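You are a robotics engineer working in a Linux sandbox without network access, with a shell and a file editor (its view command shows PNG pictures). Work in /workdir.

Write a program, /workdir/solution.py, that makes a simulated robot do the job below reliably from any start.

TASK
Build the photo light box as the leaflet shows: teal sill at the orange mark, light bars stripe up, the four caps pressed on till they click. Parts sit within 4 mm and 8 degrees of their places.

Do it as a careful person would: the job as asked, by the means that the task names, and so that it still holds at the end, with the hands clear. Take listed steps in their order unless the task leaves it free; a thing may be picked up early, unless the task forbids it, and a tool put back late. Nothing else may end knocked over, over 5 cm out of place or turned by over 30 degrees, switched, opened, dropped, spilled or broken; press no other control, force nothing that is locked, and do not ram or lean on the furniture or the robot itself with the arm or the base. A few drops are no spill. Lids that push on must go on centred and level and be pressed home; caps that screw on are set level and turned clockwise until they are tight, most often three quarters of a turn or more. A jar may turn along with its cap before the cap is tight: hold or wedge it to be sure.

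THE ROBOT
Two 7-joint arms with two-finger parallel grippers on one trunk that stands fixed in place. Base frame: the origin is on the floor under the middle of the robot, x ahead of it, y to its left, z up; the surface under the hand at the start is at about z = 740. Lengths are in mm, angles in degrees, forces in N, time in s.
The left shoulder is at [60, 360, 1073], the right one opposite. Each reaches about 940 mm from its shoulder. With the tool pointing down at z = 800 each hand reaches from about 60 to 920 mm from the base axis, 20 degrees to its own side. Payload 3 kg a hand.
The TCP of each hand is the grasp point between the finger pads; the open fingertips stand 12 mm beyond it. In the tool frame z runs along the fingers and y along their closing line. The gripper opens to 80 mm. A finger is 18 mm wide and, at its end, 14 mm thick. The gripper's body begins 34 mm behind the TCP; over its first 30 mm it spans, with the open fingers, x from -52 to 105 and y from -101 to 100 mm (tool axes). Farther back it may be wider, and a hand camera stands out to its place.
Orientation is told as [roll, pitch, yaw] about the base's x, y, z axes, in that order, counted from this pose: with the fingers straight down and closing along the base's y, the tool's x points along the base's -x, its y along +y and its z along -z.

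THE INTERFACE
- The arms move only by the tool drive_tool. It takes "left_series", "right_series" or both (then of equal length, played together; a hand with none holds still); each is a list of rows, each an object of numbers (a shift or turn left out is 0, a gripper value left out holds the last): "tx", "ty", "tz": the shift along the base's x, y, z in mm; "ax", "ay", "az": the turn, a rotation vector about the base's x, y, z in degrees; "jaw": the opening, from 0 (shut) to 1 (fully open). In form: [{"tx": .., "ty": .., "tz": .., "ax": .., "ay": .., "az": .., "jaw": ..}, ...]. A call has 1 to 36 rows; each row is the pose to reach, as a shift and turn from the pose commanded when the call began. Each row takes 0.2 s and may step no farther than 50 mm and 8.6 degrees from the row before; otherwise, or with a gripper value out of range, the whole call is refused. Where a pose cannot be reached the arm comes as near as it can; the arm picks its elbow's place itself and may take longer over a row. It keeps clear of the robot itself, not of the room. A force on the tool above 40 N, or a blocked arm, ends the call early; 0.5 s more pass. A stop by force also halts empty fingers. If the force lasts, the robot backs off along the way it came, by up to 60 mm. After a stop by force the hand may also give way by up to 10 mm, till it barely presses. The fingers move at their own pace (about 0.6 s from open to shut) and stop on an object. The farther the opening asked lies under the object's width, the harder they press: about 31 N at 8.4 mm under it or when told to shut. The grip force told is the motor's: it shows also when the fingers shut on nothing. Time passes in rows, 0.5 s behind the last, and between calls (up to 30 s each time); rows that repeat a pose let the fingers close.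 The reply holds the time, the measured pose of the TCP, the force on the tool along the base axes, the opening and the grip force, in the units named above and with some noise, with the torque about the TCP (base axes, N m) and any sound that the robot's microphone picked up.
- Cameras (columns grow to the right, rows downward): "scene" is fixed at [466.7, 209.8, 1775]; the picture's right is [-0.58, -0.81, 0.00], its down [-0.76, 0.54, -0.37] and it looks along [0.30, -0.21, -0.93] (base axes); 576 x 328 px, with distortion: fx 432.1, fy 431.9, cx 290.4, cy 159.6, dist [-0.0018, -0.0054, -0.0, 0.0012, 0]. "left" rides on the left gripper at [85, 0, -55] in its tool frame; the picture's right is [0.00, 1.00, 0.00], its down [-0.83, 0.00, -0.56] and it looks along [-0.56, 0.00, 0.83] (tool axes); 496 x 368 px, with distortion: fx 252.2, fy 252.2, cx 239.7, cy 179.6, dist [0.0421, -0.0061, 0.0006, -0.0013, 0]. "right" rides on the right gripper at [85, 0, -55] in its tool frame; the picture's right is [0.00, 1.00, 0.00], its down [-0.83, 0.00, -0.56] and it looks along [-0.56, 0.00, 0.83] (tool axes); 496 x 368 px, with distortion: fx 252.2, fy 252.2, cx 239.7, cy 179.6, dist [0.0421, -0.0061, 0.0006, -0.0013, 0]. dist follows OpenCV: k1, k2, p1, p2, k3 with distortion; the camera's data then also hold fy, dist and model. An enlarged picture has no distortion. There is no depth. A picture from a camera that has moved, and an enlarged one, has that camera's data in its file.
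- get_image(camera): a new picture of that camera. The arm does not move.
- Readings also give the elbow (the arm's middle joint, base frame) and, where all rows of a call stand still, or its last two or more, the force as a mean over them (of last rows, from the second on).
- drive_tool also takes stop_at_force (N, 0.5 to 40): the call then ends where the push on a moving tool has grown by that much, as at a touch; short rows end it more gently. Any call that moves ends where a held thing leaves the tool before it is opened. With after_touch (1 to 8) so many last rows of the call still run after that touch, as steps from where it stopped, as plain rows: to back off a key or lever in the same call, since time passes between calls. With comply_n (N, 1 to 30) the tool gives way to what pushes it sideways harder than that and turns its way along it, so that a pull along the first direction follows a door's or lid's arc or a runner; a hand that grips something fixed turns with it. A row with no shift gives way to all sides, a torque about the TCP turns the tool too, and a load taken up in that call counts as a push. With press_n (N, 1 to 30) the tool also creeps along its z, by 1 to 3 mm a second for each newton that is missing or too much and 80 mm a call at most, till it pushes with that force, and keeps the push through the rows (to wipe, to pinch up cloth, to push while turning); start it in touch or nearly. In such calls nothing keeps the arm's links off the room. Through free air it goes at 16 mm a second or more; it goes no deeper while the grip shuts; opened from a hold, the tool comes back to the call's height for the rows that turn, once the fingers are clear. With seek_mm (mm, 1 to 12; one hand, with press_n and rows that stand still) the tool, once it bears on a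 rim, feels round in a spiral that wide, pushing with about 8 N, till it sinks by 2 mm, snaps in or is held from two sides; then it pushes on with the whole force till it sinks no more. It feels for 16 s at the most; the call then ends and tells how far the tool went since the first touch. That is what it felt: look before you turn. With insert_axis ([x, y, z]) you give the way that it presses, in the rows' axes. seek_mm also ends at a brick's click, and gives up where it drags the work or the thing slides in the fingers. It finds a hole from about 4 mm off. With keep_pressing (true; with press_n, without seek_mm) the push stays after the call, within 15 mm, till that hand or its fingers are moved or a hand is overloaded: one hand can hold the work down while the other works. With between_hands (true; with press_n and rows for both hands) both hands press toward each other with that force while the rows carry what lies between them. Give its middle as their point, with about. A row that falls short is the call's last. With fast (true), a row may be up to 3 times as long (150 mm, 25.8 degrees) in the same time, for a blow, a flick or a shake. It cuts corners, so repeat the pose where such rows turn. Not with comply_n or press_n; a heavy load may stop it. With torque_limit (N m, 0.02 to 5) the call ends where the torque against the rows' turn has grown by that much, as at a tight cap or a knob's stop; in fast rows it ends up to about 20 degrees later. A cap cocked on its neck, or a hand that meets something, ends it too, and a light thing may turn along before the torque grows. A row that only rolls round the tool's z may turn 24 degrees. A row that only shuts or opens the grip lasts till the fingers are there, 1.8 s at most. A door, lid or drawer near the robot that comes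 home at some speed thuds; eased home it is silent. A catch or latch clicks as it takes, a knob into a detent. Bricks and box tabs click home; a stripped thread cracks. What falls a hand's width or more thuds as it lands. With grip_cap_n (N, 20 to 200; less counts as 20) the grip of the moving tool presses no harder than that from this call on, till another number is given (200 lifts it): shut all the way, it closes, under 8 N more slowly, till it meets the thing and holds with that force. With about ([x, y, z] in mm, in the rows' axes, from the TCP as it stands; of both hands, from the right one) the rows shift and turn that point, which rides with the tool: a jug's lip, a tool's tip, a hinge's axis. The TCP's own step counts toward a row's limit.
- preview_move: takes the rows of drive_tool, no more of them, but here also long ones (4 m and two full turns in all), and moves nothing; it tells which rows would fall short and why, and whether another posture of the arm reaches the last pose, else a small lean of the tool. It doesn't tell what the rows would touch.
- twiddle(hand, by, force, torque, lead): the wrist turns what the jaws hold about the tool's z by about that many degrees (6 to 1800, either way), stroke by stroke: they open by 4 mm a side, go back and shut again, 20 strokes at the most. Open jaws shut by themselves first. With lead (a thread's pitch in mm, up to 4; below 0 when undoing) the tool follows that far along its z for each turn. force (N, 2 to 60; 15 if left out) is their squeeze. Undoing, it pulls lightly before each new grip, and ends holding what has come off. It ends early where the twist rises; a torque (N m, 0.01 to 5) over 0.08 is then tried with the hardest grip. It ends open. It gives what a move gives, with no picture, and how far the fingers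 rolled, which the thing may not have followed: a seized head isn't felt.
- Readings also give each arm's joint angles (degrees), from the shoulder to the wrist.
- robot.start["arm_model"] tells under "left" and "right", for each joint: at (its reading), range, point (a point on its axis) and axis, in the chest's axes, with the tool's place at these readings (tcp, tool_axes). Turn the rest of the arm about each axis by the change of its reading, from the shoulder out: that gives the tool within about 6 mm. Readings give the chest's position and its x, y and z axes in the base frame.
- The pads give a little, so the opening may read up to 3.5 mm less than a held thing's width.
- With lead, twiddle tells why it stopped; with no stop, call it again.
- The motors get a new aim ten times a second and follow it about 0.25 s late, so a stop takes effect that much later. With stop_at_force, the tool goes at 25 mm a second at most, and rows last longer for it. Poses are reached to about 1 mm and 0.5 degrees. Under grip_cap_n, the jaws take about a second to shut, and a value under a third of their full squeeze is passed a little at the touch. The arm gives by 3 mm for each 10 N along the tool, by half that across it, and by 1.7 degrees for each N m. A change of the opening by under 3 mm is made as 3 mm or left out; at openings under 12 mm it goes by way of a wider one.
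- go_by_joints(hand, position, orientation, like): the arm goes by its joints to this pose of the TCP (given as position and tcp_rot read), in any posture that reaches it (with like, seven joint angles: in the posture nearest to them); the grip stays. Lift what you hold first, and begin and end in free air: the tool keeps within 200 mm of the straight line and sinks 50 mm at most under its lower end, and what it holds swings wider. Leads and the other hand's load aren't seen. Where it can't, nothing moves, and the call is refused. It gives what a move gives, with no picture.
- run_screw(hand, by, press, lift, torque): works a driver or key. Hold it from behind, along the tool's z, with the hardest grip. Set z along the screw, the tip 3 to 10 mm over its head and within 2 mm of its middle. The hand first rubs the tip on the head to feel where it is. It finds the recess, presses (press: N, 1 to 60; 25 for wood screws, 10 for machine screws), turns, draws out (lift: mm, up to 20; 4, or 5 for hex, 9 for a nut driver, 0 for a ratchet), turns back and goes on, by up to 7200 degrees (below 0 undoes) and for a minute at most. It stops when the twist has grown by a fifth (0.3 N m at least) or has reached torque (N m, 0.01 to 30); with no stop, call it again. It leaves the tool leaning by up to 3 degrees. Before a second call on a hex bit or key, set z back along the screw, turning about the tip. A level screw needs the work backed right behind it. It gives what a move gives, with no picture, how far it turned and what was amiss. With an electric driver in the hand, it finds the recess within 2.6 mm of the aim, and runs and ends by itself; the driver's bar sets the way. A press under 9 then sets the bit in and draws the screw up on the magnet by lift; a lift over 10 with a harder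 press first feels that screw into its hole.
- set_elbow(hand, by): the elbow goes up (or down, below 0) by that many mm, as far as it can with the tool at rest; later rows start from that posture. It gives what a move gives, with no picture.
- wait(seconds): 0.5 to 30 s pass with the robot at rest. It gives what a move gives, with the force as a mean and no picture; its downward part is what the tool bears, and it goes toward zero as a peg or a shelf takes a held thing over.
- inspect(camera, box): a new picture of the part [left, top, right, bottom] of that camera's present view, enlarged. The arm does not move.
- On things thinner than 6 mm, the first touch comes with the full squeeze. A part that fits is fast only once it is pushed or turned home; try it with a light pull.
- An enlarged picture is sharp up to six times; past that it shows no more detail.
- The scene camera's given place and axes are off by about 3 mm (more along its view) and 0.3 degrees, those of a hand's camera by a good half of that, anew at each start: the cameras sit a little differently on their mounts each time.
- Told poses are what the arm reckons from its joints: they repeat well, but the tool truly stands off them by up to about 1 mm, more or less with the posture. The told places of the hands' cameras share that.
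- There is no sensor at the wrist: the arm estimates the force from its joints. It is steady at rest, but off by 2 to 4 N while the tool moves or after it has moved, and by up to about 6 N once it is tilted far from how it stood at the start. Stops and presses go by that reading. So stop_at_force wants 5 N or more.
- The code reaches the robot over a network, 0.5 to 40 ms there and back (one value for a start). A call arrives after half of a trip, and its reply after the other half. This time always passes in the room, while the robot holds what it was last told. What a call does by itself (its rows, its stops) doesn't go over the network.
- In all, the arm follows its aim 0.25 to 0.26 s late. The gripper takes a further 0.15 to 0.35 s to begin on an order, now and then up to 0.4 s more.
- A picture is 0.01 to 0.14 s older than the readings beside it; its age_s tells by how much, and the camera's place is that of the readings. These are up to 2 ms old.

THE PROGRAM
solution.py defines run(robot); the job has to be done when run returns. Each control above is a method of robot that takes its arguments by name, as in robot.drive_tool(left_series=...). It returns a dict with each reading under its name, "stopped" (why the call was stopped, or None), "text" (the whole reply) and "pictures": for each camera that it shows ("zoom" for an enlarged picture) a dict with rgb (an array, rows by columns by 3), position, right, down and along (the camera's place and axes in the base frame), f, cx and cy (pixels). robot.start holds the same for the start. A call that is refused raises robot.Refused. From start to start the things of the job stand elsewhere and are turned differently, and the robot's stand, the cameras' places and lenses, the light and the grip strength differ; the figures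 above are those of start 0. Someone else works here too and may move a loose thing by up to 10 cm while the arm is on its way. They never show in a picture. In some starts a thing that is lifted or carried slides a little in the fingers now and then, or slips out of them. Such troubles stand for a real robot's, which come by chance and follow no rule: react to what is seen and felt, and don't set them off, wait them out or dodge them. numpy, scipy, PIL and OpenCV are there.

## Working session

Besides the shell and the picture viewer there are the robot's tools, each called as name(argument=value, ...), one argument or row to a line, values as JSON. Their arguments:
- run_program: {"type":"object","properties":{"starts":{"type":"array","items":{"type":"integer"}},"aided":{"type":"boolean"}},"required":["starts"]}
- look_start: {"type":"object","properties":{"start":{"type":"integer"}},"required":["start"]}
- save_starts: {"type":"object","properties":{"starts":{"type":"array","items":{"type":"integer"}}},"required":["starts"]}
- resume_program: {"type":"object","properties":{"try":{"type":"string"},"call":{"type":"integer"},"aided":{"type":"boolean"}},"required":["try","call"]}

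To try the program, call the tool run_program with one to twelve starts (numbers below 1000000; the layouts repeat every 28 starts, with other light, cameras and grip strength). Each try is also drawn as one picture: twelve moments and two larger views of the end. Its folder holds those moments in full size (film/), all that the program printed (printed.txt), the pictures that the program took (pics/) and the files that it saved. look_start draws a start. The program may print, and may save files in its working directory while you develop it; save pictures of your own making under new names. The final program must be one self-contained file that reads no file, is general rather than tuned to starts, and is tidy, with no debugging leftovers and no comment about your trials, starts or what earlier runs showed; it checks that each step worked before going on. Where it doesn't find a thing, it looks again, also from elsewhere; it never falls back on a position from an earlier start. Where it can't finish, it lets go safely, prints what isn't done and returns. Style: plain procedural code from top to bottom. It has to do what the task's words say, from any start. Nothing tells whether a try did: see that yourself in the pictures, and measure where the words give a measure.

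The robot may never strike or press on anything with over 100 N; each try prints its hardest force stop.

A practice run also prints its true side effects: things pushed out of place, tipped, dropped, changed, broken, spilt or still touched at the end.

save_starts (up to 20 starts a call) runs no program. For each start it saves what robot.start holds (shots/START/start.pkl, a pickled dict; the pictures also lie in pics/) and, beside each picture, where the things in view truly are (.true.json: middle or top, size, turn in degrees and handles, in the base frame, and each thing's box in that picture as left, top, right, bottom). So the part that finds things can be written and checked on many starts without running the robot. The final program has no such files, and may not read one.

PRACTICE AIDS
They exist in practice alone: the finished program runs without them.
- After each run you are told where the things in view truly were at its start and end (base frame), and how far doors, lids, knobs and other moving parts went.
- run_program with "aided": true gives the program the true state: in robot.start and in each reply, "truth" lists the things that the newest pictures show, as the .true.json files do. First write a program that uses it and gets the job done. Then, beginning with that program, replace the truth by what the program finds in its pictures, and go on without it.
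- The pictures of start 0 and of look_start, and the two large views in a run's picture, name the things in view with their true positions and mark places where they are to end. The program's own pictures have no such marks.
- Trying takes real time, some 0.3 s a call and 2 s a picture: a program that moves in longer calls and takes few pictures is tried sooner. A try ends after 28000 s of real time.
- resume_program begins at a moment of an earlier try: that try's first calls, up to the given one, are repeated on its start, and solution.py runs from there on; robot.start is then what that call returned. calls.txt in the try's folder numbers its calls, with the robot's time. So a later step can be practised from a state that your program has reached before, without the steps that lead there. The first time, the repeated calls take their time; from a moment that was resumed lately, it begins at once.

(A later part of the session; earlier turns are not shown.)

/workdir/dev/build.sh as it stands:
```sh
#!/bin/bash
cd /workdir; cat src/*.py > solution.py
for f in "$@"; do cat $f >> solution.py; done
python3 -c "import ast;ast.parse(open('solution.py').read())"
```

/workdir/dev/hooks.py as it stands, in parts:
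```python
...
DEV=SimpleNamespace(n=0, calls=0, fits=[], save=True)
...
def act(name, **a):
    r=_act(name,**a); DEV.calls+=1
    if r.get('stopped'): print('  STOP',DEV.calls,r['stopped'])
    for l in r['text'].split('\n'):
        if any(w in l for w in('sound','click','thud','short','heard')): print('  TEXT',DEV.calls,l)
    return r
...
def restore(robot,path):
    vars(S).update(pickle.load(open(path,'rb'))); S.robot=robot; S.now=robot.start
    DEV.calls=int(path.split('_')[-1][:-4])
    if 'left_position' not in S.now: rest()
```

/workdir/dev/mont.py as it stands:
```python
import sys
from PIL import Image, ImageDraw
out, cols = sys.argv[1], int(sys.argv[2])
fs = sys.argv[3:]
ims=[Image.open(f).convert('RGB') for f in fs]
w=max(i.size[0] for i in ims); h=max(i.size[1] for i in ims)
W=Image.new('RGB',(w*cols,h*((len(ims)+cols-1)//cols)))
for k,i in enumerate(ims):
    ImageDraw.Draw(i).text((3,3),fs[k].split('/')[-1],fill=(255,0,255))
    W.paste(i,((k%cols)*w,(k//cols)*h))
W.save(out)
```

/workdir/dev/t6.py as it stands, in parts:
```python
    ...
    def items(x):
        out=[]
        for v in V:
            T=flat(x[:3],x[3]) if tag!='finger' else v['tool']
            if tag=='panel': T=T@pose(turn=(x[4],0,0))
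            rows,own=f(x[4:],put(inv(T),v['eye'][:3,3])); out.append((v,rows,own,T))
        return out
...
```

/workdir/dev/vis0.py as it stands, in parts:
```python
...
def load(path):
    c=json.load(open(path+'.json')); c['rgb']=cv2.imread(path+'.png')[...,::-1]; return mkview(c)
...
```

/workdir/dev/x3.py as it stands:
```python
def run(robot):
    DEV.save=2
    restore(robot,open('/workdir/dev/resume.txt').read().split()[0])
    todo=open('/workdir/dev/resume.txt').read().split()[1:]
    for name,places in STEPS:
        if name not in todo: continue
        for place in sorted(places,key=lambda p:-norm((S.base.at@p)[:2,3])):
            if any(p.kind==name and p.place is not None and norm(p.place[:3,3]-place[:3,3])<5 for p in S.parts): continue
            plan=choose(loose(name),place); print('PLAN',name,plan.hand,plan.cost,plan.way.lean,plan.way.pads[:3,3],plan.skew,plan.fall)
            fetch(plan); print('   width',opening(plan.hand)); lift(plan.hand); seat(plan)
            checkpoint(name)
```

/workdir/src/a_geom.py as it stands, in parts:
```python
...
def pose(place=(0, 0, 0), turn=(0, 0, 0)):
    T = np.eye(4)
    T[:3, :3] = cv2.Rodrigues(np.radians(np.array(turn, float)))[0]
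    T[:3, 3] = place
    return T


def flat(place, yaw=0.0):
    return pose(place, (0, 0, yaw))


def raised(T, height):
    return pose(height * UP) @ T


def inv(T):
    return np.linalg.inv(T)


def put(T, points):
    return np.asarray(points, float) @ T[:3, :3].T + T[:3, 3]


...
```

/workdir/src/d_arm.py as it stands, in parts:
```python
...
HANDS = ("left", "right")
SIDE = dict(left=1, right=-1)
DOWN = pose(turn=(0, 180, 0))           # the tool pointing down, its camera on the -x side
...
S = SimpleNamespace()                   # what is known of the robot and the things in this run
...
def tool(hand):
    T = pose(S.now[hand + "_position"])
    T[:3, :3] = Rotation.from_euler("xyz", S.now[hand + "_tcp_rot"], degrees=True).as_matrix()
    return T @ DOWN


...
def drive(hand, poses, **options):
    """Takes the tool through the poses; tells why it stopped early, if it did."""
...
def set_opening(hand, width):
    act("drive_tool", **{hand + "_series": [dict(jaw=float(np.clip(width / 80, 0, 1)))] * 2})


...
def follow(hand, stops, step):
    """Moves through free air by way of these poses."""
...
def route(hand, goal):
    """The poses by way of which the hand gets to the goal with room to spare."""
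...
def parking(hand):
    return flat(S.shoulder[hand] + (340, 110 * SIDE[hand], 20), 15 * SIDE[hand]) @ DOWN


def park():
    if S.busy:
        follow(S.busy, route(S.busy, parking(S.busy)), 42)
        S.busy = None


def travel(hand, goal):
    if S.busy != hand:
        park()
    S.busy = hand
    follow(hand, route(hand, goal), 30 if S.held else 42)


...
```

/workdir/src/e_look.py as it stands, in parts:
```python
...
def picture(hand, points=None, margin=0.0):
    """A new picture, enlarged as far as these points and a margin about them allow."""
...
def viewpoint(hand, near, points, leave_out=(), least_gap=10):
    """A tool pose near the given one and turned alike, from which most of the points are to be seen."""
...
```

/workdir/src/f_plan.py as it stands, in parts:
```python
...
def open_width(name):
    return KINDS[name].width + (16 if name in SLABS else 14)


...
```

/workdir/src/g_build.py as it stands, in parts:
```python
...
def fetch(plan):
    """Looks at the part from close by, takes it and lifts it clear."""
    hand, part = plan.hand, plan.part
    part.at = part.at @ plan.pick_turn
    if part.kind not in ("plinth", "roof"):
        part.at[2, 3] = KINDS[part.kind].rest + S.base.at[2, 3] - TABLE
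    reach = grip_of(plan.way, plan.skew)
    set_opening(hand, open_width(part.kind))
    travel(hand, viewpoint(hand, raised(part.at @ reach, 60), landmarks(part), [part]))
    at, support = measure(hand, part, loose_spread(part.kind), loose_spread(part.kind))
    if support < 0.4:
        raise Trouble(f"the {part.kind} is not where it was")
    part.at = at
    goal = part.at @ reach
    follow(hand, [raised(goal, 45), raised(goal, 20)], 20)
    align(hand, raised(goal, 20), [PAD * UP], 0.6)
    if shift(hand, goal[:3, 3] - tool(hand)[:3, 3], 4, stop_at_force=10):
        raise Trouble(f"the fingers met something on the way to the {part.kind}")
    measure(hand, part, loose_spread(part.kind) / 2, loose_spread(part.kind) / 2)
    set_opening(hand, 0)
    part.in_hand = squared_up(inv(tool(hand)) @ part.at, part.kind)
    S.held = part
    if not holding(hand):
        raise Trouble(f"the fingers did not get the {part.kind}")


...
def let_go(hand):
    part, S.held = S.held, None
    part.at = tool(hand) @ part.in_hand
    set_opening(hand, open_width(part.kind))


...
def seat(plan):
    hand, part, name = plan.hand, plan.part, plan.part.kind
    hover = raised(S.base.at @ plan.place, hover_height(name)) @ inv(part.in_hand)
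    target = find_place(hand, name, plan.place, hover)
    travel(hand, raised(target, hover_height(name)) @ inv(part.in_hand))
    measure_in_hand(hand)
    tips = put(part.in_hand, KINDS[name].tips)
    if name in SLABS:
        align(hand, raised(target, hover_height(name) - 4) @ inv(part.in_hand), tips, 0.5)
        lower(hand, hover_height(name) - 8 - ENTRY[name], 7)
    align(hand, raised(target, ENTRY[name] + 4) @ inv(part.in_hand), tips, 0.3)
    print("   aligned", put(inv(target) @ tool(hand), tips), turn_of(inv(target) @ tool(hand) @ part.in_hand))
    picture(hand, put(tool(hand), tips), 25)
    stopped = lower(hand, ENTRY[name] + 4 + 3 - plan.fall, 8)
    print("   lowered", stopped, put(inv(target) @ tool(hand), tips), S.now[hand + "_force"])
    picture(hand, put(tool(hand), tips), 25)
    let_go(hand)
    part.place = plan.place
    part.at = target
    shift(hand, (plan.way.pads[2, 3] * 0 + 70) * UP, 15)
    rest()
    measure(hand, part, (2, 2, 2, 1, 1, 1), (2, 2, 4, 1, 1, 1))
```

```bash
cd /workdir/runs/009_start7 && sed -e 's/stopped in row \([0-9]*\).*tool got/ROW \1/' -e 's/ doubt.*//' printed.txt | grep -v STOP | cut -c1-150 | sed -n 1,220p
```

```text
PLAN plinth right 1.3529470064432954 0 [ 0.  0. 15.] 0 0
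  fit1 measure sup 0.93 at [578.17  97.32 748.79] d [-1.25  3.33  2.7 ] [ 0.  -0.4 -0. ]
  fit2 measure sup 0.74 at [577.8   96.7  749.26] d [-0.72 -0.02  0.48] [ 0.07 -0.02 -0.  ]
   width 53.0
  fit3 measure_in_hand sup 0.82 at [578.19  96.48 794.4 ] d [ 0.45 -0.13 -0.21] [0.02 0.25 0.  ]
  fit4 measure_in_hand sup 0.84 at [578.1   96.31 794.54] d [ 0.64 -0.15 -0.35] [0.03 0.39 0.  ]
  fit5 measure sup 0.92 at [641.2  -53.22 740.67] d [-0.23 -0.8  -0.24] [ 0.01 -0.01 -0.04]
  fit6 measure_in_hand sup 0.70 at [640.83 -52.92 825.77] d [ 0.12 -0.01 -0.07] [-0.03  0.11  0.  ]
  fit7 measure_in_hand sup 0.70 at [640.78 -52.95 825.81] d [ 0.17 -0.01 -0.11] [-0.03  0.15  0.  ]
   aligned [[-0.2  -0.32 15.69]] [ 0.21 -0.03  0.19]
   lowered ROW 16 [[ 0.12 -0.35  0.19]] [0.3, 3.2, -0.5]
  fit8 measure sup 0.71 at [641.62 -53.22 773.03] d [ 0.39 -0.16  0.36] [ 0.16 -0.37  0.  ]
== checkpoint plinth call 94 t 124.4
PLAN post left 0.07428644059372028 0 [  0.   0. 125.] 0 0
  fit9 measure sup 0.88 at [758.59  77.97 748.78] d [-3.56  1.13  0.11] [ 0.07 -0.02  0.09]
  fit10 measure sup 0.86 at [758.63  77.84 748.85] d [ 0.06 -0.12  0.07] [ 0.02 -0.01 -0.07]
   width 17.8
  fit11 measure_in_hand sup 0.89 at [758.83  77.86 903.96] d [ 0.08 -0.05 -0.06] [0.2  0.36 0.  ]
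  fit12 measure_in_hand sup 0.89 at [758.02  77.94 904.53] d [ 0.89 -0.04 -0.64] [0.19 0.1  0.03]
  fit13 measure sup 0.93 at [641.48 -52.96 740.  ] d [ 0.25  0.29 -0.67] [-0.03  0.05  0.27]
  fit14 measure_in_hand sup 0.77 at [724.76  12.79 923.18] d [-0.21 -0.02 -0.18] [-0.03  0.16 -0.  ]
  fit15 measure_in_hand sup 0.80 at [726.    12.64 922.43] d [-1.45 -0.03  0.6 ] [-0.02  0.59  0.  ]
   aligned [[ 0.19  0.1  29.93]] [ 0.34 -0.   -0.06]
   lowered ROW 19 [[ 0.24 -0.3   1.43]] [-0.5, 0.0, -0.4]
  fit16 measure sup 0.87 at [725.33  12.5  745.99] d [ 0.98 -0.55  0.29] [-0.03 -0.06  0.32]
== checkpoint post call 121 t 161.4
PLAN post right 0.06876798040748028 0 [  0.   0. 125.] 0 0
  fit17 measure sup 0.87 at [ 785.81 -260.06  748.36] d [ 0.98 -0.48  0.36] [ 0.16 -0.01 -0.32]
  fit18 measure sup 0.77 at [ 785.9  -260.05  748.41] d [0.09 0.01 0.05] [ 0.   -0.01 -0.36]
   width 17.8
  fit19 measure_in_hand sup 0.80 at [ 785.35 -260.43  903.26] d [ 0.08 -0.04 -0.06] [0.3  0.5  0.03]
  fit20 measure_in_hand sup 0.82 at [ 784.51 -260.43  903.83] d [ 0.92 -0.06 -0.64] [0.31 0.23 0.04]
  fit21 measure sup 0.98 at [641.55 -52.26 739.76] d [-0.01  0.7  -0.24] [ 0.02  0.02 -0.23]
  fit22 measure_in_hand sup 0.81 at [ 707.38 -135.32  922.14] d [-0.24  0.   -0.24] [-0.    0.23  0.03]
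  fit23 measure_in_hand sup 0.82 at [ 708.14 -135.37  921.66] d [-0.99  0.04  0.25] [0.01 0.49 0.03]
   aligned [[-0.1   0.23 30.7 ]] [0.11 0.02 0.11]
   lowered ROW 19 [[-0.14 -0.5   1.2 ]] [1.0, 1.2, 1.6]
  fit24 measure sup 0.77 at [ 708.11 -135.84  743.73] d [ 0.81 -0.29 -1.73] [ 0.07  0.56 -0.2 ]
== checkpoint post call 146 t 195.3
PLAN post right 0.37794930648333047 -10 [  0.   0. 125.] 0 0
  fit25 measure sup 0.82 at [ 855.8  -261.27  748.24] d [ 0.98 -0.52  0.47] [ 0.12  0.02 -0.63]
  fit26 measure sup 0.76 at [ 856.04 -261.49  748.35] d [ 0.24 -0.22  0.12] [-0.   -0.01 -0.05]
   width 17.8
  fit27 measure_in_hand sup 0.78 at [ 855.25 -262.13  903.41] d [-0.   -0.13 -0.16] [0.05 0.5  0.04]
  fit28 measure_in_hand sup 0.81 at [ 855.37 -262.13  903.83] d [-0.2  -0.13 -0.55] [0.04 0.69 0.06]
  fit29 measure sup 0.85 at [641.67 -52.09 739.62] d [ 0.09  0.18 -0.15] [-0.02  0.    0.07]
  fit30 measure_in_hand sup 0.81 at [575.37  31.35 921.29] d [-0.08  0.03 -0.12] [0.04 0.05 0.03]
  fit31 measure_in_hand sup 0.82 at [575.21  31.38 921.56] d [ 0.03  0.04 -0.42] [0.04 0.05 0.03]
   aligned [[ 0.23  0.09 30.52]] [-0.17 -0.13 -0.  ]
   lowered None [[-0.18 -0.25  1.22]] [0.8, 0.5, 5.6]
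  fit32 measure sup 0.93 at [575.96  31.36 746.45] d [0.15 0.35 1.14] [ 0.25 -0.13  0.15]
== checkpoint post call 168 t 226.4
PLAN post left 1.1617177171892958 -20 [  0.   0. 125.] 0 0
  fit33 measure sup 0.87 at [828.41  70.53 748.02] d [-3.35  0.69  0.41] [ 0.03 -0.01 -0.29]
  fit34 measure sup 0.83 at [828.11  70.32 748.04] d [-0.27 -0.25  0.01] [ 0.01  0.02 -0.12]
   width 17.8
  fit35 measure_in_hand sup 0.84 at [829.12  70.98 902.8 ] d [-0.01 -0.1   0.01] [ 0.13  0.38 -0.02]
  fit36 measure_in_hand sup 0.79 at [830.59  70.87 903.66] d [-1.69 -0.07 -0.28] [ 0.13  1.39 -0.03]
  fit37 measure sup 0.84 at [641.06 -52.54 739.44] d [-0.55 -0.51 -0.18] [0.   0.   0.06]
  fit38 measure_in_hand sup 0.79 at [ 558.08 -118.49  920.82] d [-0.15  0.03 -0.05] [-0.01  0.09  0.04]
  fit39 measure_in_hand sup 0.86 at [ 559.29 -118.63  921.27] d [-1.45  0.02 -0.03] [-0.02  0.81  0.01]
   aligned [[-0.02 -0.22 30.4 ]] [ 0.08 -0.13  0.25]
   lowered ROW 19 [[-0.27 -0.06  1.  ]] [-2.4, -1.6, -0.9]
  fit40 measure sup 0.86 at [ 558.48 -118.23  746.21] d [0.44 0.33 1.08] [ 0.09 -0.21  0.03]
== checkpoint post call 195 t 266.7
PLAN backdrop left 1.8653716209657774 -10 [ 0.  0. 95.] 4 0
  fit41 measure sup 0.68 at [850.97 236.8  747.55] d [-1.38  2.12  0.11] [ 3.28 -0.13 -0.01]
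  fit42 measure sup 0.72 at [850.94 236.81 747.67] d [-0.   -0.03  0.12] [ 0.03  0.08 -0.02]
   width 2.6
  fit43 measure_in_hand sup 0.85 at [844.23 238.34 872.5 ] d [ 0.15 -0.1  -0.06] [ 0.27  0.31 -0.06]
  fit44 measure_in_hand sup 0.93 at [844.19 238.93 873.29] d [ 0.57 -0.11 -0.95] [ 0.29  0.21 -0.06]
  fit45 measure sup 0.83 at [725.32  13.51 877.12] d [ 0.85  0.45 -0.07] [-0.16 -0.05  0.14]
  fit46 measure sup 0.89 at [ 708.03 -137.61  877.04] d [ 0.94 -2.06  0.08] [0.01 0.12 0.15]
  fit47 measure_in_hand sup 0.77 at [ 716.77  -61.97 1007.46] d [ 0.12  0.01 -0.02] [-0.16  0.04  0.02]
  fit48 measure_in_hand sup 0.85 at [ 716.77  -61.7  1008.49] d [ 0.19 -0.02 -1.09] [-0.17  0.03  0.04]
   aligned [[-69.56  -0.31 108.86]
 [ 69.44  -0.1  108.65]] [0.19 0.09 0.09]
   lowered None [[-70.04  -0.1    1.48]
 [ 68.96   0.15   1.03]] [-0.8, 2.4, 6.1]
  fit49 measure sup 0.76 at [715.8  -62.   772.84] d [ 0.05 -0.87  1.4 ] [-0.2  -0.06  0.09]
== checkpoint backdrop call 226 t 315.4
PLAN diffuser left 0.21906052134997045 0 [ 0.  0. 95.] 0 0
  fit50 measure sup 0.91 at [741.76 248.36 747.53] d [-1.99  2.3   0.09] [ 3.57 -0.07  0.04]
  fit51 measure sup 0.92 at [741.6  248.54 747.54] d [-0.17 -0.17  0.02] [-0.16  0.01 -0.04]
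   width 2.4
  fit52 measure_in_hand sup 0.86 at [734.6  249.63 871.91] d [ 0.07 -0.1  -0.01] [ 0.05  0.36 -0.08]
  fit53 measure_in_hand sup 0.88 at [734.5  249.45 872.82] d [-0.13 -0.12 -0.92] [ 0.07  0.58 -0.04]
  fit54 measure sup 0.78 at [575.61  29.85 876.78] d [-0.03 -1.19 -0.04] [-0.09 -0.26  0.63]
  fit55 measure sup 0.84 at [726.16  12.72 877.15] d [ 0.93 -0.69  0.02] [ 0.25 -0.21  0.1 ]
  fit56 measure_in_hand sup 0.78 at [ 650.05   21.39 1007.96] d [ 0.09 -0.02  0.03] [ 0.22 -0.13 -0.  ]
  fit57 measure_in_hand sup 0.69 at [ 648.91   21.49 1007.51] d [ 1.24 -0.04  0.47] [0.09 1.82 0.1 ]
   aligned [[-69.38  -0.09 109.89]
 [ 69.62   0.56 109.72]] [-0.27  0.07  0.27]
   lowered None [[-69.88  -0.73   0.31]
 [ 69.12  -0.08  -0.1 ]] [-4.0, -0.4, 2.6]
  fit58 measure sup 0.93 at [650.92  21.55 771.4 ] d [-0.    0.26 -0.03] [-0.12  0.03  0.38]
== checkpoint diffuser call 262 t 365.0
PLAN diffuser left 0.2407375174998673 0 [ 0.  0. 95.] 0 0
  fit59 measure sup 0.90 at [796.57 242.67 747.44] d [-1.8   2.41 -0.  ] [ 3.67 -0.07  0.06]
  fit60 measure sup 0.90 at [795.64 242.81 747.41] d [-0.04 -0.94  0.03] [-0.37  0.03 -0.27]
   width 2.4
  fit61 measure_in_hand sup 0.89 at [788.9  243.95 871.71] d [ 0.07 -0.21 -0.01] [0.06 0.35 0.02]
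  fit62 measure_in_hand sup 0.90 at [788.86 244.2  873.06] d [ 0.31 -0.19 -1.37] [0.08 0.34 0.01]
  fit63 measure sup 0.79 at [ 558.35 -118.96  876.59] d [ 0.39 -0.41 -0.05] [-0.03 -0.26  0.21]
  fit64 measure sup 0.89 at [ 708.89 -136.46  877.16] d [0.72 1.24 0.12] [ 0.2  -0.11 -0.16]
  fit65 measure_in_hand sup 0.81 at [ 633.49 -127.26 1008.11] d [-0.06  0.02 -0.01] [ 0.33 -0.02  0.04]
  fit66 measure_in_hand sup 0.84 at [ 634.02 -127.32 1006.37] d [-0.57  0.02  1.73] [0.42 0.21 0.07]
   aligned [[-69.76  -0.37 109.28]
 [ 69.24   0.28 109.13]] [0.01 0.06 0.27]
   lowered None [[-70.23  -1.14   0.21]
 [ 68.77  -0.74  -0.19]] [-4.1, 0.6, 5.4]
  fit67 measure sup 0.97 at [ 633.63 -127.6   771.47] d [0.   0.11 0.03] [-0.05 -0.    0.44]
== checkpoint diffuser call 296 t 414.7
PLAN sill left 13.348379370368814 20 [-30.   0.  23.] 0 25
  fit68 measure sup 0.86 at [685.8  250.41 747.36] d [ 1.54 -3.58 -0.08] [-1.53  0.04 -0.04]
  fit69 measure sup 0.73 at [684.98 246.91 747.4 ] d [ 3.57 -0.46  0.03] [-0.66  0.    0.03]
   width 2.4
  fit70 measure_in_hand sup 0.62 at [689.96 280.57 800.68] d [ 0.09 -0.09  0.04] [ 0.21  0.03 -0.17]
  fit71 measure_in_hand sup 0.65 at [689.73 277.63 803.6 ] d [-1.72 -0.09 -3.7 ] [ 0.23 -0.03 -0.12]
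  fit72 measure sup 0.80 at [575.19  31.22 876.74] d [-0.56  1.32 -0.03] [-0.03  0.26  0.39]
  fit73 measure sup 0.79 at [ 557.96 -119.71  876.96] d [-0.3  -0.79  0.37] [ 0.12 -0.14 -0.2 ]
  fit74 measure_in_hand sup 0.65 at [569.48 -13.85 935.39] d [0.1  0.05 0.03] [0.05 0.05 0.02]
  fit75 measure_in_hand sup 0.97 at [569.81 -10.86 935.88] d [3.1  0.05 0.56] [-0.2   0.78  0.01]
   aligned [[-69.48   0.18 110.04]
 [ 69.52  -0.29 110.19]] [-0.06 -0.06 -0.2 ]
   lowered None [[-69.1    1.11  24.77]
 [ 69.89   0.56  24.19]] [-1.0, -0.9, 3.7]
  fit76 measure sup 0.91 at [567.18 -44.32 770.41] d [-0.    0.61 -1.02] [-0.08 -0.01 -0.18]
== checkpoint sill call 320 t 455.8
PLAN rail left 1.9681635541743956 0 [0. 0. 4.] 0 0
  fit77 measure sup 0.89 at [585.36 243.05 756.21] d [-2.12 -2.39  0.77] [ 0.   -0.33  0.05]
  fit78 measure sup 0.84 at [585.21 243.41 756.34] d [-0.34 -0.18  0.13] [-0.    0.01  0.05]
   width 21.6
  fit79 measure_in_hand sup 0.87 at [585.12 243.86 790.65] d [ 0.6  -0.13 -0.06] [-0.01  0.5  -0.2 ]
  fit80 measure_in_hand sup 0.89 at [585.13 243.96 790.46] d [ 0.7  -0.13  0.13] [-0.01  0.88 -0.19]
  fit81 measure sup 0.82 at [575.74  31.05 876.59] d [ 0.56 -0.11 -0.15] [ 0.24 -0.23 -0.58]
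  fit82 measure sup 0.91 at [725.76  13.9  877.56] d [-0.53  1.12  0.41] [-0.09  0.14  0.09]
  fit83 measure_in_hand sup 0.86 at [650.87  22.84 933.36] d [ 0.28  0.01 -0.06] [ 0.01  0.21 -0.02]
  fit84 measure_in_hand sup 0.88 at [650.82  22.86 933.46] d [ 0.33  0.03 -0.17] [-0.    0.39 -0.01]
   aligned [[-75.2   -0.08  31.68]
 [ 74.8   -0.76  32.28]] [ 0.1  -0.23 -0.26]
   lowered None [[-74.66  -0.63   1.74]
 [ 75.34  -1.31   1.82]] [-1.7, 0.9, 6.5]
  fit85 measure sup 0.94 at [650.17  21.82 877.55] d [-0.5  -0.72  0.91] [ 0.03 -0.98 -0.1 ]
== checkpoint rail call 352 t 497.5
PLAN rail left 1.9905133821628929 0 [0. 0. 4.] 0 0
  fit86 measure sup 0.89 at [637.21 237.73 756.1 ] d [-1.99 -2.26  0.66] [ 0.   -0.32  0.09]
  fit87 measure sup 0.83 at [637.08 238.03 756.24] d [-0.29 -0.17  0.15] [0.   0.01 0.02]
   width 21.6
  fit88 measure_in_hand sup 0.89 at [636.37 238.4  789.88] d [ 0.15 -0.13 -0.08] [-0.01  0.56 -0.06]
  fit89 measure_in_hand sup 0.91 at [636.37 238.46 789.75] d [ 0.21 -0.14  0.05] [-0.01  0.85 -0.05]
  fit90 measure sup 0.74 at [ 558.15 -117.62  876.82] d [-0.05  2.1  -0.14] [ 0.14  0.13 -0.53]
  fit91 measure sup 0.88 at [ 708.9 -135.1  877.4] d [-0.15  1.35  0.23] [-0.07  0.12  0.05]
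  fit92 measure_in_hand sup 0.86 at [ 633.22 -125.82  933.59] d [ 0.27  0.06 -0.1 ] [-0.01  0.17  0.01]
  fit93 measure_in_hand sup 0.88 at [ 633.17 -125.79  933.81] d [ 0.31  0.09 -0.31] [-0.04  0.28  0.  ]
   aligned [[-75.39   0.35  31.9 ]
 [ 74.61  -0.27  31.36]] [-0.18  0.21 -0.23]
   lowered ROW 20 [[-75.31   0.46   2.23]
 [ 74.68  -0.15   1.43]] [-1.0, 0.8, -0.7]
  fit94 measure sup 0.94 at [ 632.69 -126.72  877.82] d [-0.78 -0.46  1.18] [ 0.06 -0.99  0.15]
== checkpoint rail call 383 t 539.7
PLAN bar right 1.453381869089925 0 [0. 0. 5.] 0 0
  fit95 measure sup 0.74 at [ 594.18 -369.63  755.85] d [-1.25 -1.22  0.41] [-0.   -0.32  0.03]
  fit96 measure sup 0.62 at [ 594.02 -370.15  755.96] d [-0.52  0.16  0.11] [ 0.   -0.01  0.17]
   width 21.6
  fit97 measure_in_hand sup 0.62 at [ 593.94 -369.46  790.98] d [-0.1  -0.14 -0.18] [-0.01  0.39 -0.  ]
  fit98 measure_in_hand sup 0.65 at [ 593.92 -370.54  791.51] d [ 0.97 -0.13 -0.72] [ 0.    0.12 -0.04]
  fit99 measure sup 0.82 at [ 707.77 -136.36  877.56] d [-0.98 -1.38  0.16] [0.23 0.   0.11]
  fit100 measure sup 0.80 at [725.84  14.19 877.59] d [0.05 0.31 0.02] [0.08 0.05 0.21]
  fit101 measure_in_hand sup 0.63 at [716.45 -61.94 933.87] d [ 0.2   0.03 -0.07] [ 0.01  0.12 -0.03]
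  fit102 measure_in_hand sup 0.67 at [716.41 -62.29 933.89] d [ 0.55  0.03 -0.1 ] [ 0.01  0.2  -0.04]
   aligned [[-75.12   0.42  23.54]
 [ 74.88   0.36  23.58]] [ 0.1  -0.01 -0.02]
   lowered None [[-75.43  -0.64   1.7 ]
 [ 74.57  -0.69   1.21]] [1.5, 1.0, 4.9]
  fit103 measure sup 0.89 at [717.04 -60.95 886.07] d [ 0.16 -0.22  1.44] [ 0.01 -0.56  0.22]
== checkpoint bar call 415 t 584.3
PLAN bar right 1.4385093261601205 0 [0. 0. 5.] 0 0
  fit104 measure sup 0.79 at [ 646.17 -370.63  756.1 ] d [-1.38 -1.21  0.66] [ 0.   -0.41  0.11]
  fit105 measure sup 0.58 at [ 646.29 -370.98  756.03] d [-0.35 -0.12 -0.07] [-0.    0.   -0.01]
   width 21.6
  fit106 measure_in_hand sup 0.62 at [ 646.7  -371.57  791.32] d [ 0.31 -0.11 -0.13] [-0.    0.36 -0.01]
  fit107 measure_in_hand sup 0.66 at [ 646.74 -371.69  791.59] d [ 0.43 -0.16 -0.39] [-0.    0.34  0.02]
  fit108 measure sup 0.84 at [ 559.54 -118.56  876.99] d [ 1.49 -0.76  0.17] [ 0.22 -0.23  0.4 ]
  fit109 measure sup 0.84 at [577.68  33.06 876.68] d [1.71 2.21 0.07] [ 0.16  0.12 -0.28]
  fit110 measure_in_hand sup 0.66 at [568.91 -42.18 933.94] d [ 0.11 -0.04 -0.04] [0.   0.3  0.02]
  fit111 measure_in_hand sup 0.67 at [568.89 -42.22 933.82] d [ 0.16 -0.03  0.08] [0.01 0.58 0.01]
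   aligned [[-74.56  -0.11  23.39]
 [ 75.44   0.17  23.26]] [0.   0.05 0.11]
   lowered ROW 17 [[-74.86  -0.34   2.35]
 [ 75.14  -0.06   1.7 ]] [-0.1, 1.5, 0.1]
  fit112 measure sup 0.85 at [568.47 -43.59 886.05] d [-0.86  0.03  1.41] [ 0.01 -0.54  0.25]
== checkpoint bar call 443 t 621.5
PLAN cap right 5.910887227246049 0 [ 0.  0. 10.] 0 0
  fit113 measure sup 0.70 at [ 725.64 -278.37  747.93] d [-3.52 -1.24  0.49] [-0.  0. -0.]
  fit114 measure sup 0.62 at [ 725.99 -278.36  748.03] d [ 0.36 -0.01  0.1 ] [ 0. -0. -0.]
   width 17.4
  fit115 measure_in_hand sup 0.57 at [ 726.93 -278.37  788.6 ] d [-0.71 -0.02 -1.2 ] [-0.03  0.14 -0.  ]
  fit116 measure_in_hand sup 0.61 at [ 726.43 -278.43  789.02] d [-0.21 -0.04 -1.62] [-0.05  0.87 -0.  ]
  TEXT 453 right hand out of reach, approached as far as the arm can: row 19 (row 19: joint 1 at its end (1 is at the shoulder); short by 12.0 mm and 
Traceback (most recent call last):
  File "solution.py", line 1269, in run
    fetch(plan); print('   width',opening(plan.hand)); lift(plan.hand); seat(plan)
                                                                        ~~~~^^^^^^
  File "solution.py", line 1188, in seat
    target = find_place(hand, name, plan.place, hover)
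  File "solution.py", line 1160, in find_place
    travel(hand, viewpoint(hand, hover, np.vstack([landmarks(post) for post in posts]), posts))
    ~~~~~~^^^^^^^^^^^^^^^^^^^^^^^^^^^^^^^^^^^^^^^^^^^^^^^^^^^^^^^^^^^^^^^^^^^^^^^^^^^^^^^^^^^^^
  File "solution.py", line 593, in travel
    follow(hand, route(hand, goal), 30 if S.held else 42)
    ~~~~~~^^^^^^^^^^^^^^^^^^^^^^^^^^^^^^^^^^^^^^^^^^^^^^^
  File "solution.py", line 547, in follow
    raise Trouble(f"the {hand} arm fell short")
<run_path>.Trouble: the right arm fell short
```

View /workdir/runs/009_start7/film.png

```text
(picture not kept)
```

```bash
cd /workdir && python3 - <<'E'
import pickle,numpy as np
np.set_printoptions(precision=2,suppress=True,linewidth=200)
st=pickle.load(open('shots/7/start.pkl','rb'))
for h in('left','right'):
    for k,v in st['arm_model'][h].items(): print(h,k,np.array(v).tolist() if k in('at','range') else np.array(v))
print(st.keys())
E
cat > dev/x4.py <<'E'
def show(t,h='right'): print(t,S.now[h+'_position'],S.now[h+'_tcp_rot'],S.now[h+'_joint angles'],S.now[h+'_elbow'])
def run(robot):
    restore(robot,'/workdir/runs/009_start7/state_443.pkl')
    show('now'); show('left','left')
    for i in range(3):
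        r=act('set_elbow',hand='right',by=200); print(r['text'][:300].replace('\n',' | ')); show('up')
E
dev/build.sh dev/hooks.py dev/x4.py; tail -3 runs/009_start7/calls.txt
```

```text
left at [11.33, 1.07, 4.93, 120.74, -0.1, 58.19, 16.3]
left range [[-164.0, 164.0], [-99.0, 99.0], [-164.0, 164.0], [6.0, 174.0], [-164.0, 164.0], [-33.0, 179.0], [-209.0, 119.0]]
left point [[ 60.  360.    0. ]
 [ 60.  360.    0. ]
 [ 65.8 358.8 315.9]
 [145.  335.7 314.4]
 [500.  232.  182.1]
 [500.  232.  182.1]
 [584.4 207.3  75.1]]
left axis [[ 0.    0.   -1.  ]
 [ 0.2   0.98  0.  ]
 [-0.02  0.   -1.  ]
 [ 0.28  0.96 -0.  ]
 [-0.82  0.24  0.53]
 [ 0.28  0.96 -0.  ]
 [-0.    0.    1.  ]]
left slides [False False False False False False False]
left tcp [584.4 207.3 -24.9]
left tool_axes [[-1.  0. -0.]
 [ 0.  1. -0.]
 [ 0. -0. -1.]]
right at [13.81, 2.08, 4.55, 116.8, -0.16, 61.09, 18.46]
right range [[-164.0, 164.0], [-99.0, 99.0], [-164.0, 164.0], [6.0, 174.0], [-164.0, 164.0], [-33.0, 179.0], [-209.0, 119.0]]
right point [[  60.  -360.     0. ]
 [  60.  -360.     0. ]
 [  71.2 -357.3  315.8]
 [ 149.4 -331.3  312.8]
 [ 506.3 -212.6  199.6]
 [ 506.3 -212.6  199.6]
 [ 589.8 -184.7   92.6]]
right axis [[ 0.    0.    1.  ]
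 [-0.24  0.97  0.  ]
 [ 0.04  0.01  1.  ]
 [-0.31  0.95  0.  ]
 [ 0.83  0.28 -0.48]
 [-0.32  0.95  0.  ]
 [ 0.    0.   -1.  ]]
right slides [False False False False False False False]
right tcp [ 589.8 -184.6   -7.4]
right tool_axes [[-1.  0. -0.]
 [ 0.  1.  0.]
 [ 0.  0. -1.]]
dict_keys(['stopped', 'text', 'time', 'left_position', 'left_tcp_rot', 'left_force', 'left_wrist_torque', 'left_grip_width', 'left_grip_force', 'left_joint angles', 'left_elbow', 'right_position', 'right_tcp_rot', 'right_force', 'right_wrist_torque', 'right_grip_width', 'right_grip_force', 'right_joint angles', 'right_elbow', 'chest position', 'chest axes', 'pictures', 'arm_model'])
451 634.9 s drive_tool
452 635.0 s inspect
453 639.7 s drive_tool
```

resume_program(
  try="009_start7",
  call=453,
)

```text
start 7: the program ran to its end; ended at 642 s after 3 calls; force stops 0; side effects: lightbox cap0 is still touched; picture: runs/010_start7/film.png
truly, at the start (base frame, mm): light box base middle [764.0, -91.0, 762.0], turned -92.0 degrees; show plinth middle [578.0, 97.0, 759.0], turned 112.0 degrees; grooved post middle [829.0, 71.0, 827.0], turned -96.0 degrees; grooved post middle [856.0, -262.0, 827.0], turned -91.0 degrees; grooved post middle [759.0, 78.0, 827.0], turned -96.0 degrees; grooved post middle [786.0, -261.0, 827.0], turned -91.0 degrees; backdrop panel middle [848.0, 237.0, 800.0], turned -96.0 degrees; diffuser panel middle [793.0, 242.0, 800.0], turned -96.0 degrees; diffuser panel middle [739.0, 248.0, 800.0], turned -96.0 degrees; front sill middle [687.0, 253.0, 762.0], turned -96.0 degrees; side rail middle [637.0, 237.0, 760.0], turned -96.0 degrees; light bar middle [646.0, -370.0, 761.0], turned -91.0 degrees; side rail middle [585.0, 242.0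, 760.0], turned -96.0 degrees; light bar middle [594.0, -369.0, 761.0], turned -91.0 degrees; diffuser roof middle [810.0, -418.0, 761.0], turned -91.0 degrees; corner cap middle [725.0, -279.0, 755.0], turned 95.0 degrees
truly, at the end (base frame, mm): light box base middle [642.0, -53.0, 762.0], turned -97.0 degrees; show plinth middle [642.0, -53.0, 783.0], turned 78.0 degrees; grooved post middle [559.0, -119.0, 826.0], turned -97.0 degrees; grooved post middle [576.0, 30.0, 826.0], turned -97.0 degrees; grooved post middle [725.0, 13.0, 825.0], turned -97.0 degrees; grooved post middle [707.0, -136.0, 826.0], turned -97.0 degrees; backdrop panel middle [716.0, -62.0, 824.0], turned -96.0 degrees; diffuser panel middle [633.0, -128.0, 824.0], turned -7.0 degrees; diffuser panel middle [651.0, 22.0, 824.0], turned -7.0 degrees; front sill middle [567.0, -44.0, 786.0], turned -97.0 degrees; side rail middle [633.0, -127.0, 882.0], turned -7.0 degrees; light bar middle [568.0, -44.0, 891.0], turned -97.0 degrees; side rail middle [651.0, 22.0, 882.0], turned -7.0 degrees; light bar middle [717.0, -61.0, 891.0], turned -97.0 degrees; diffuser roof middle [810.0, -418.0, 761.0], turned -91.0 degrees; corner cap middle [724.0, -32.0, 937.0], turned 112.0 degrees
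now [723.6, -31.3, 940.2] [0.1, -0.2, 20.5] [163.7, -81.6, -90.4, 70.7, -81.9, 92.2, 34.1] [383.0, -367.9, 1119.1]
left [399.4, 469.4, 1092.7] [0.0, -0.2, 15.0] [3.1, -37.7, -18.6, 149.0, -12.2, 67.4, 7.9] [-70.1, 393.1, 1371.1]
time: 640.6 | left_position: [399.1, 469.5, 1092.8] | left_tcp_rot: [0.0, -0.2, 15.0] | left_force: [-0.8, -0.5, -0.3] | left_wrist_torque: [0.12, 0.05, 0.0] | left_grip_width: 35.6 | left_grip_force: 0.2 | left_joint angles: [3.1, -37.7, -18.6, 149.0, -12.2, 67.5, 7.9] | left_elbow: [-70.1, 393.1, 1371.1] | right_po
up [724.0, -32.2, 941.0] [0.2, -0.2, 20.4] [163.7, -79.9, -92.3, 70.7, -79.7, 90.9, 33.9] [381.9, -369.1, 1125.1]
time: 641.4 | left_position: [399.1, 469.5, 1092.8] | left_tcp_rot: [0.0, -0.2, 15.0] | left_force: [-0.6, -0.5, -0.2] | left_wrist_torque: [0.11, 0.06, 0.0] | left_grip_width: 35.6 | left_grip_force: 0.1 | left_joint angles: [3.1, -37.7, -18.6, 149.0, -12.2, 67.5, 7.9] | left_elbow: [-70.1, 393.1, 1371.1] | right_po
up [724.0, -32.1, 940.8] [0.2, -0.2, 20.4] [163.7, -79.9, -92.3, 70.7, -79.7, 90.9, 33.9] [381.9, -369.1, 1125.1]
time: 642.3 | left_position: [399.1, 469.5, 1092.8] | left_tcp_rot: [0.0, -0.2, 15.0] | left_force: [-0.6, -0.5, -0.4] | left_wrist_torque: [0.11, 0.07, 0.0] | left_grip_width: 35.6 | left_grip_force: 0.1 | left_joint angles: [3.1, -37.7, -18.6, 149.0, -12.2, 67.5, 7.9] | left_elbow: [-70.1, 393.1, 1371.1] | right_po
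up [724.0, -32.1, 940.9] [0.2, -0.2, 20.4] [163.7, -79.9, -92.3, 70.7, -79.7, 90.9, 33.9] [382.2, -368.0, 1125.0]
```

```bash
cd /workdir/runs/009_start7 && python3 ../../dev/mont.py ../../m.png 4 fit041.jpg fit044.jpg fit045.jpg fit046.jpg fit050.jpg fit057.jpg fit068.jpg fit069.jpg fit071.jpg fit075.jpg fit077.jpg fit080.jpg fit095.jpg fit102.jpg fit113.jpg fit116.jpg
```

```text
(no output)
```

View /workdir/m.png

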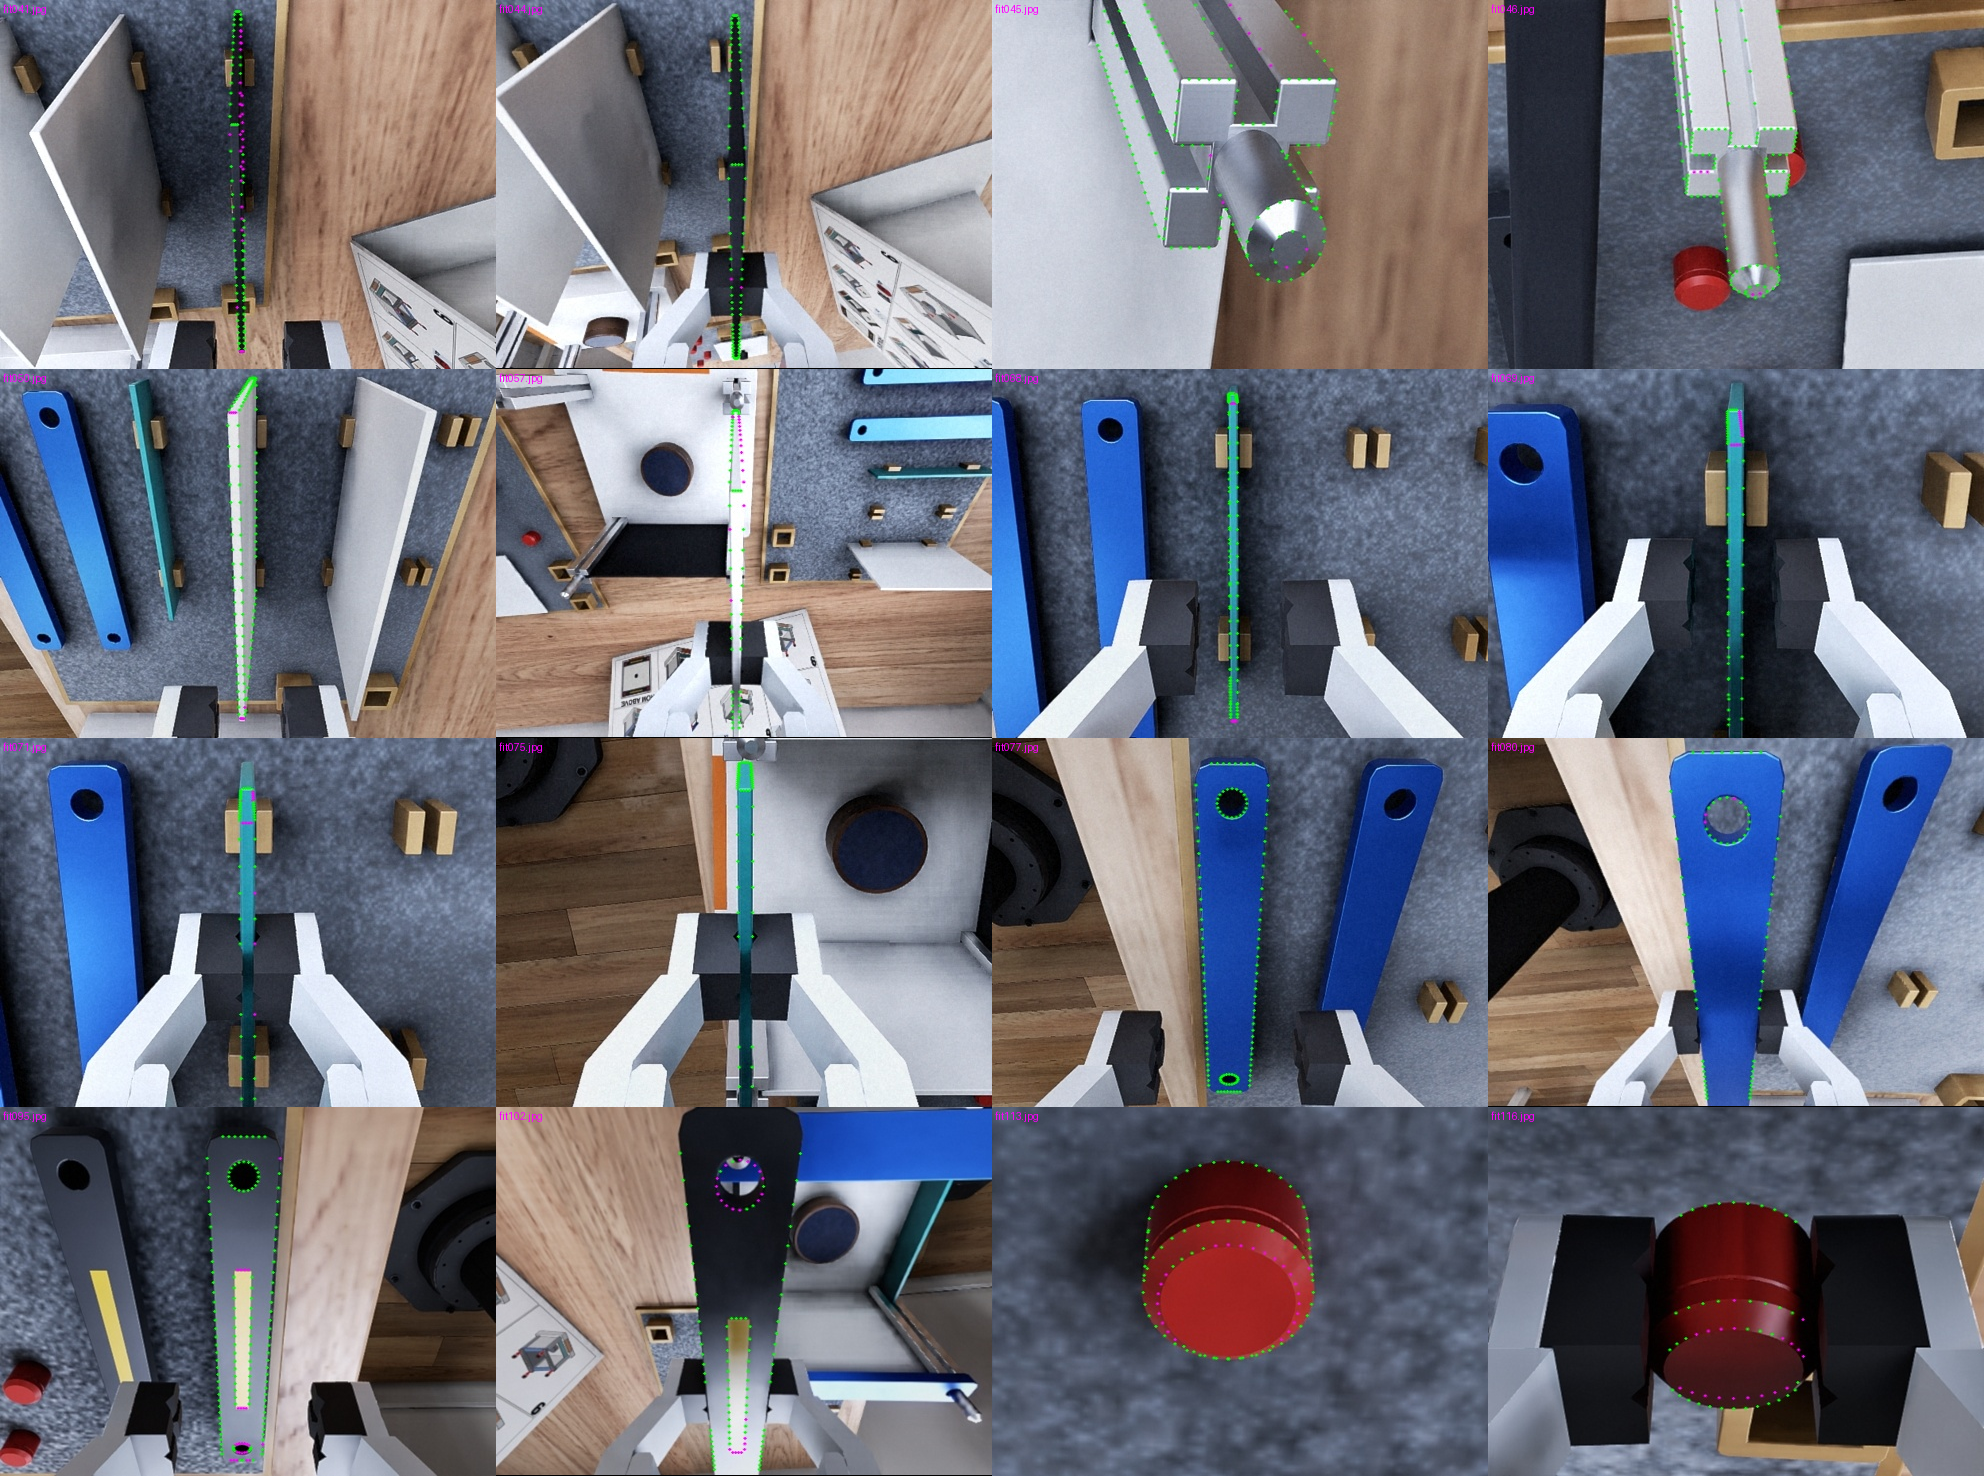

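```bash
cd /workdir && python3 - <<'E'
p='/workdir/src/d_arm.py'; s=open(p).read()
s=s.replace('''    return flat(S.shoulder[hand] + (340, 110 * SIDE[hand], 20), 15 * SIDE[hand]) @ DOWN


def park():
    if S.busy:
        follow(S.busy, route(S.busy, parking(S.busy)), 42)
        S.busy = None
''','''    return flat(S.shoulder[hand], 15 * SIDE[hand]) @ pose((590, 0, 0)) @ DOWN


def twisted(hand):
    return abs(S.now[hand + "_joint angles"][2]) > 25


def park():
    """Takes the hand that worked last out of the way, and sets its arm upright again."""
    hand = S.busy
    if hand:
        follow(hand, route(hand, parking(hand)), 42)
        if twisted(hand):
            act("go_by_joints", hand=hand, position=[float(v) for v in parking(hand)[:3, 3]],
                orientation=[0, 0, 15 * SIDE[hand]], like=[-15, 12, 0, 105, 0, 62, 0])
        S.busy = None
''')
open(p,'w').write(s)
p='/workdir/src/g_build.py'; s=open(p).read()
s=s.replace('''    set_opening(hand, open_width(part.kind))
    travel(hand, viewpoint(hand, raised(part.at @ reach, 60)''','''    if S.busy == hand and twisted(hand):
        park()
    set_opening(hand, open_width(part.kind))
    travel(hand, viewpoint(hand, raised(part.at @ reach, 60)''')
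s=s.replace('''    picture(hand, put(tool(hand), tips), 25)
    let_go(hand)''','''    picture(hand, put(tool(hand), tips), 25)
    if name == "cap":
        for i in range(12):
            S.heard = ""
            stopped = drive(hand, [raised(tool(hand), -1.5)] * 2)
            print("   press", put(inv(target) @ tool(hand), tips), S.now[hand + "_force"], "click" in S.heard)
            if S.now[hand + "_force"][2] > 28 or "click" in S.heard:
                break
        print(S.heard)
        picture(hand, put(tool(hand), tips), 25)
    let_go(hand)''')
open(p,'w').write(s)
p='/workdir/dev/hooks.py'; s=open(p).read()
s=s.replace("    if r.get('stopped')","""    if 'left_position' in r and name not in('inspect','get_image'):
        open('joints.txt','a').write(f"{DEV.calls} {name} "+' '.join(f"{r[h+'_position']} {r[h+'_joint angles']} {r[h+'_force']}" for h in HANDS if h+'_series' in a or a.get('hand')==h)+'\\n')
    if r.get('stopped')""")
open(p,'w').write(s)
E
echo /workdir/runs/009_start7/state_443.pkl cap roof > dev/resume.txt; dev/build.sh dev/hooks.py dev/x3.py
```

```text
(no output)
```

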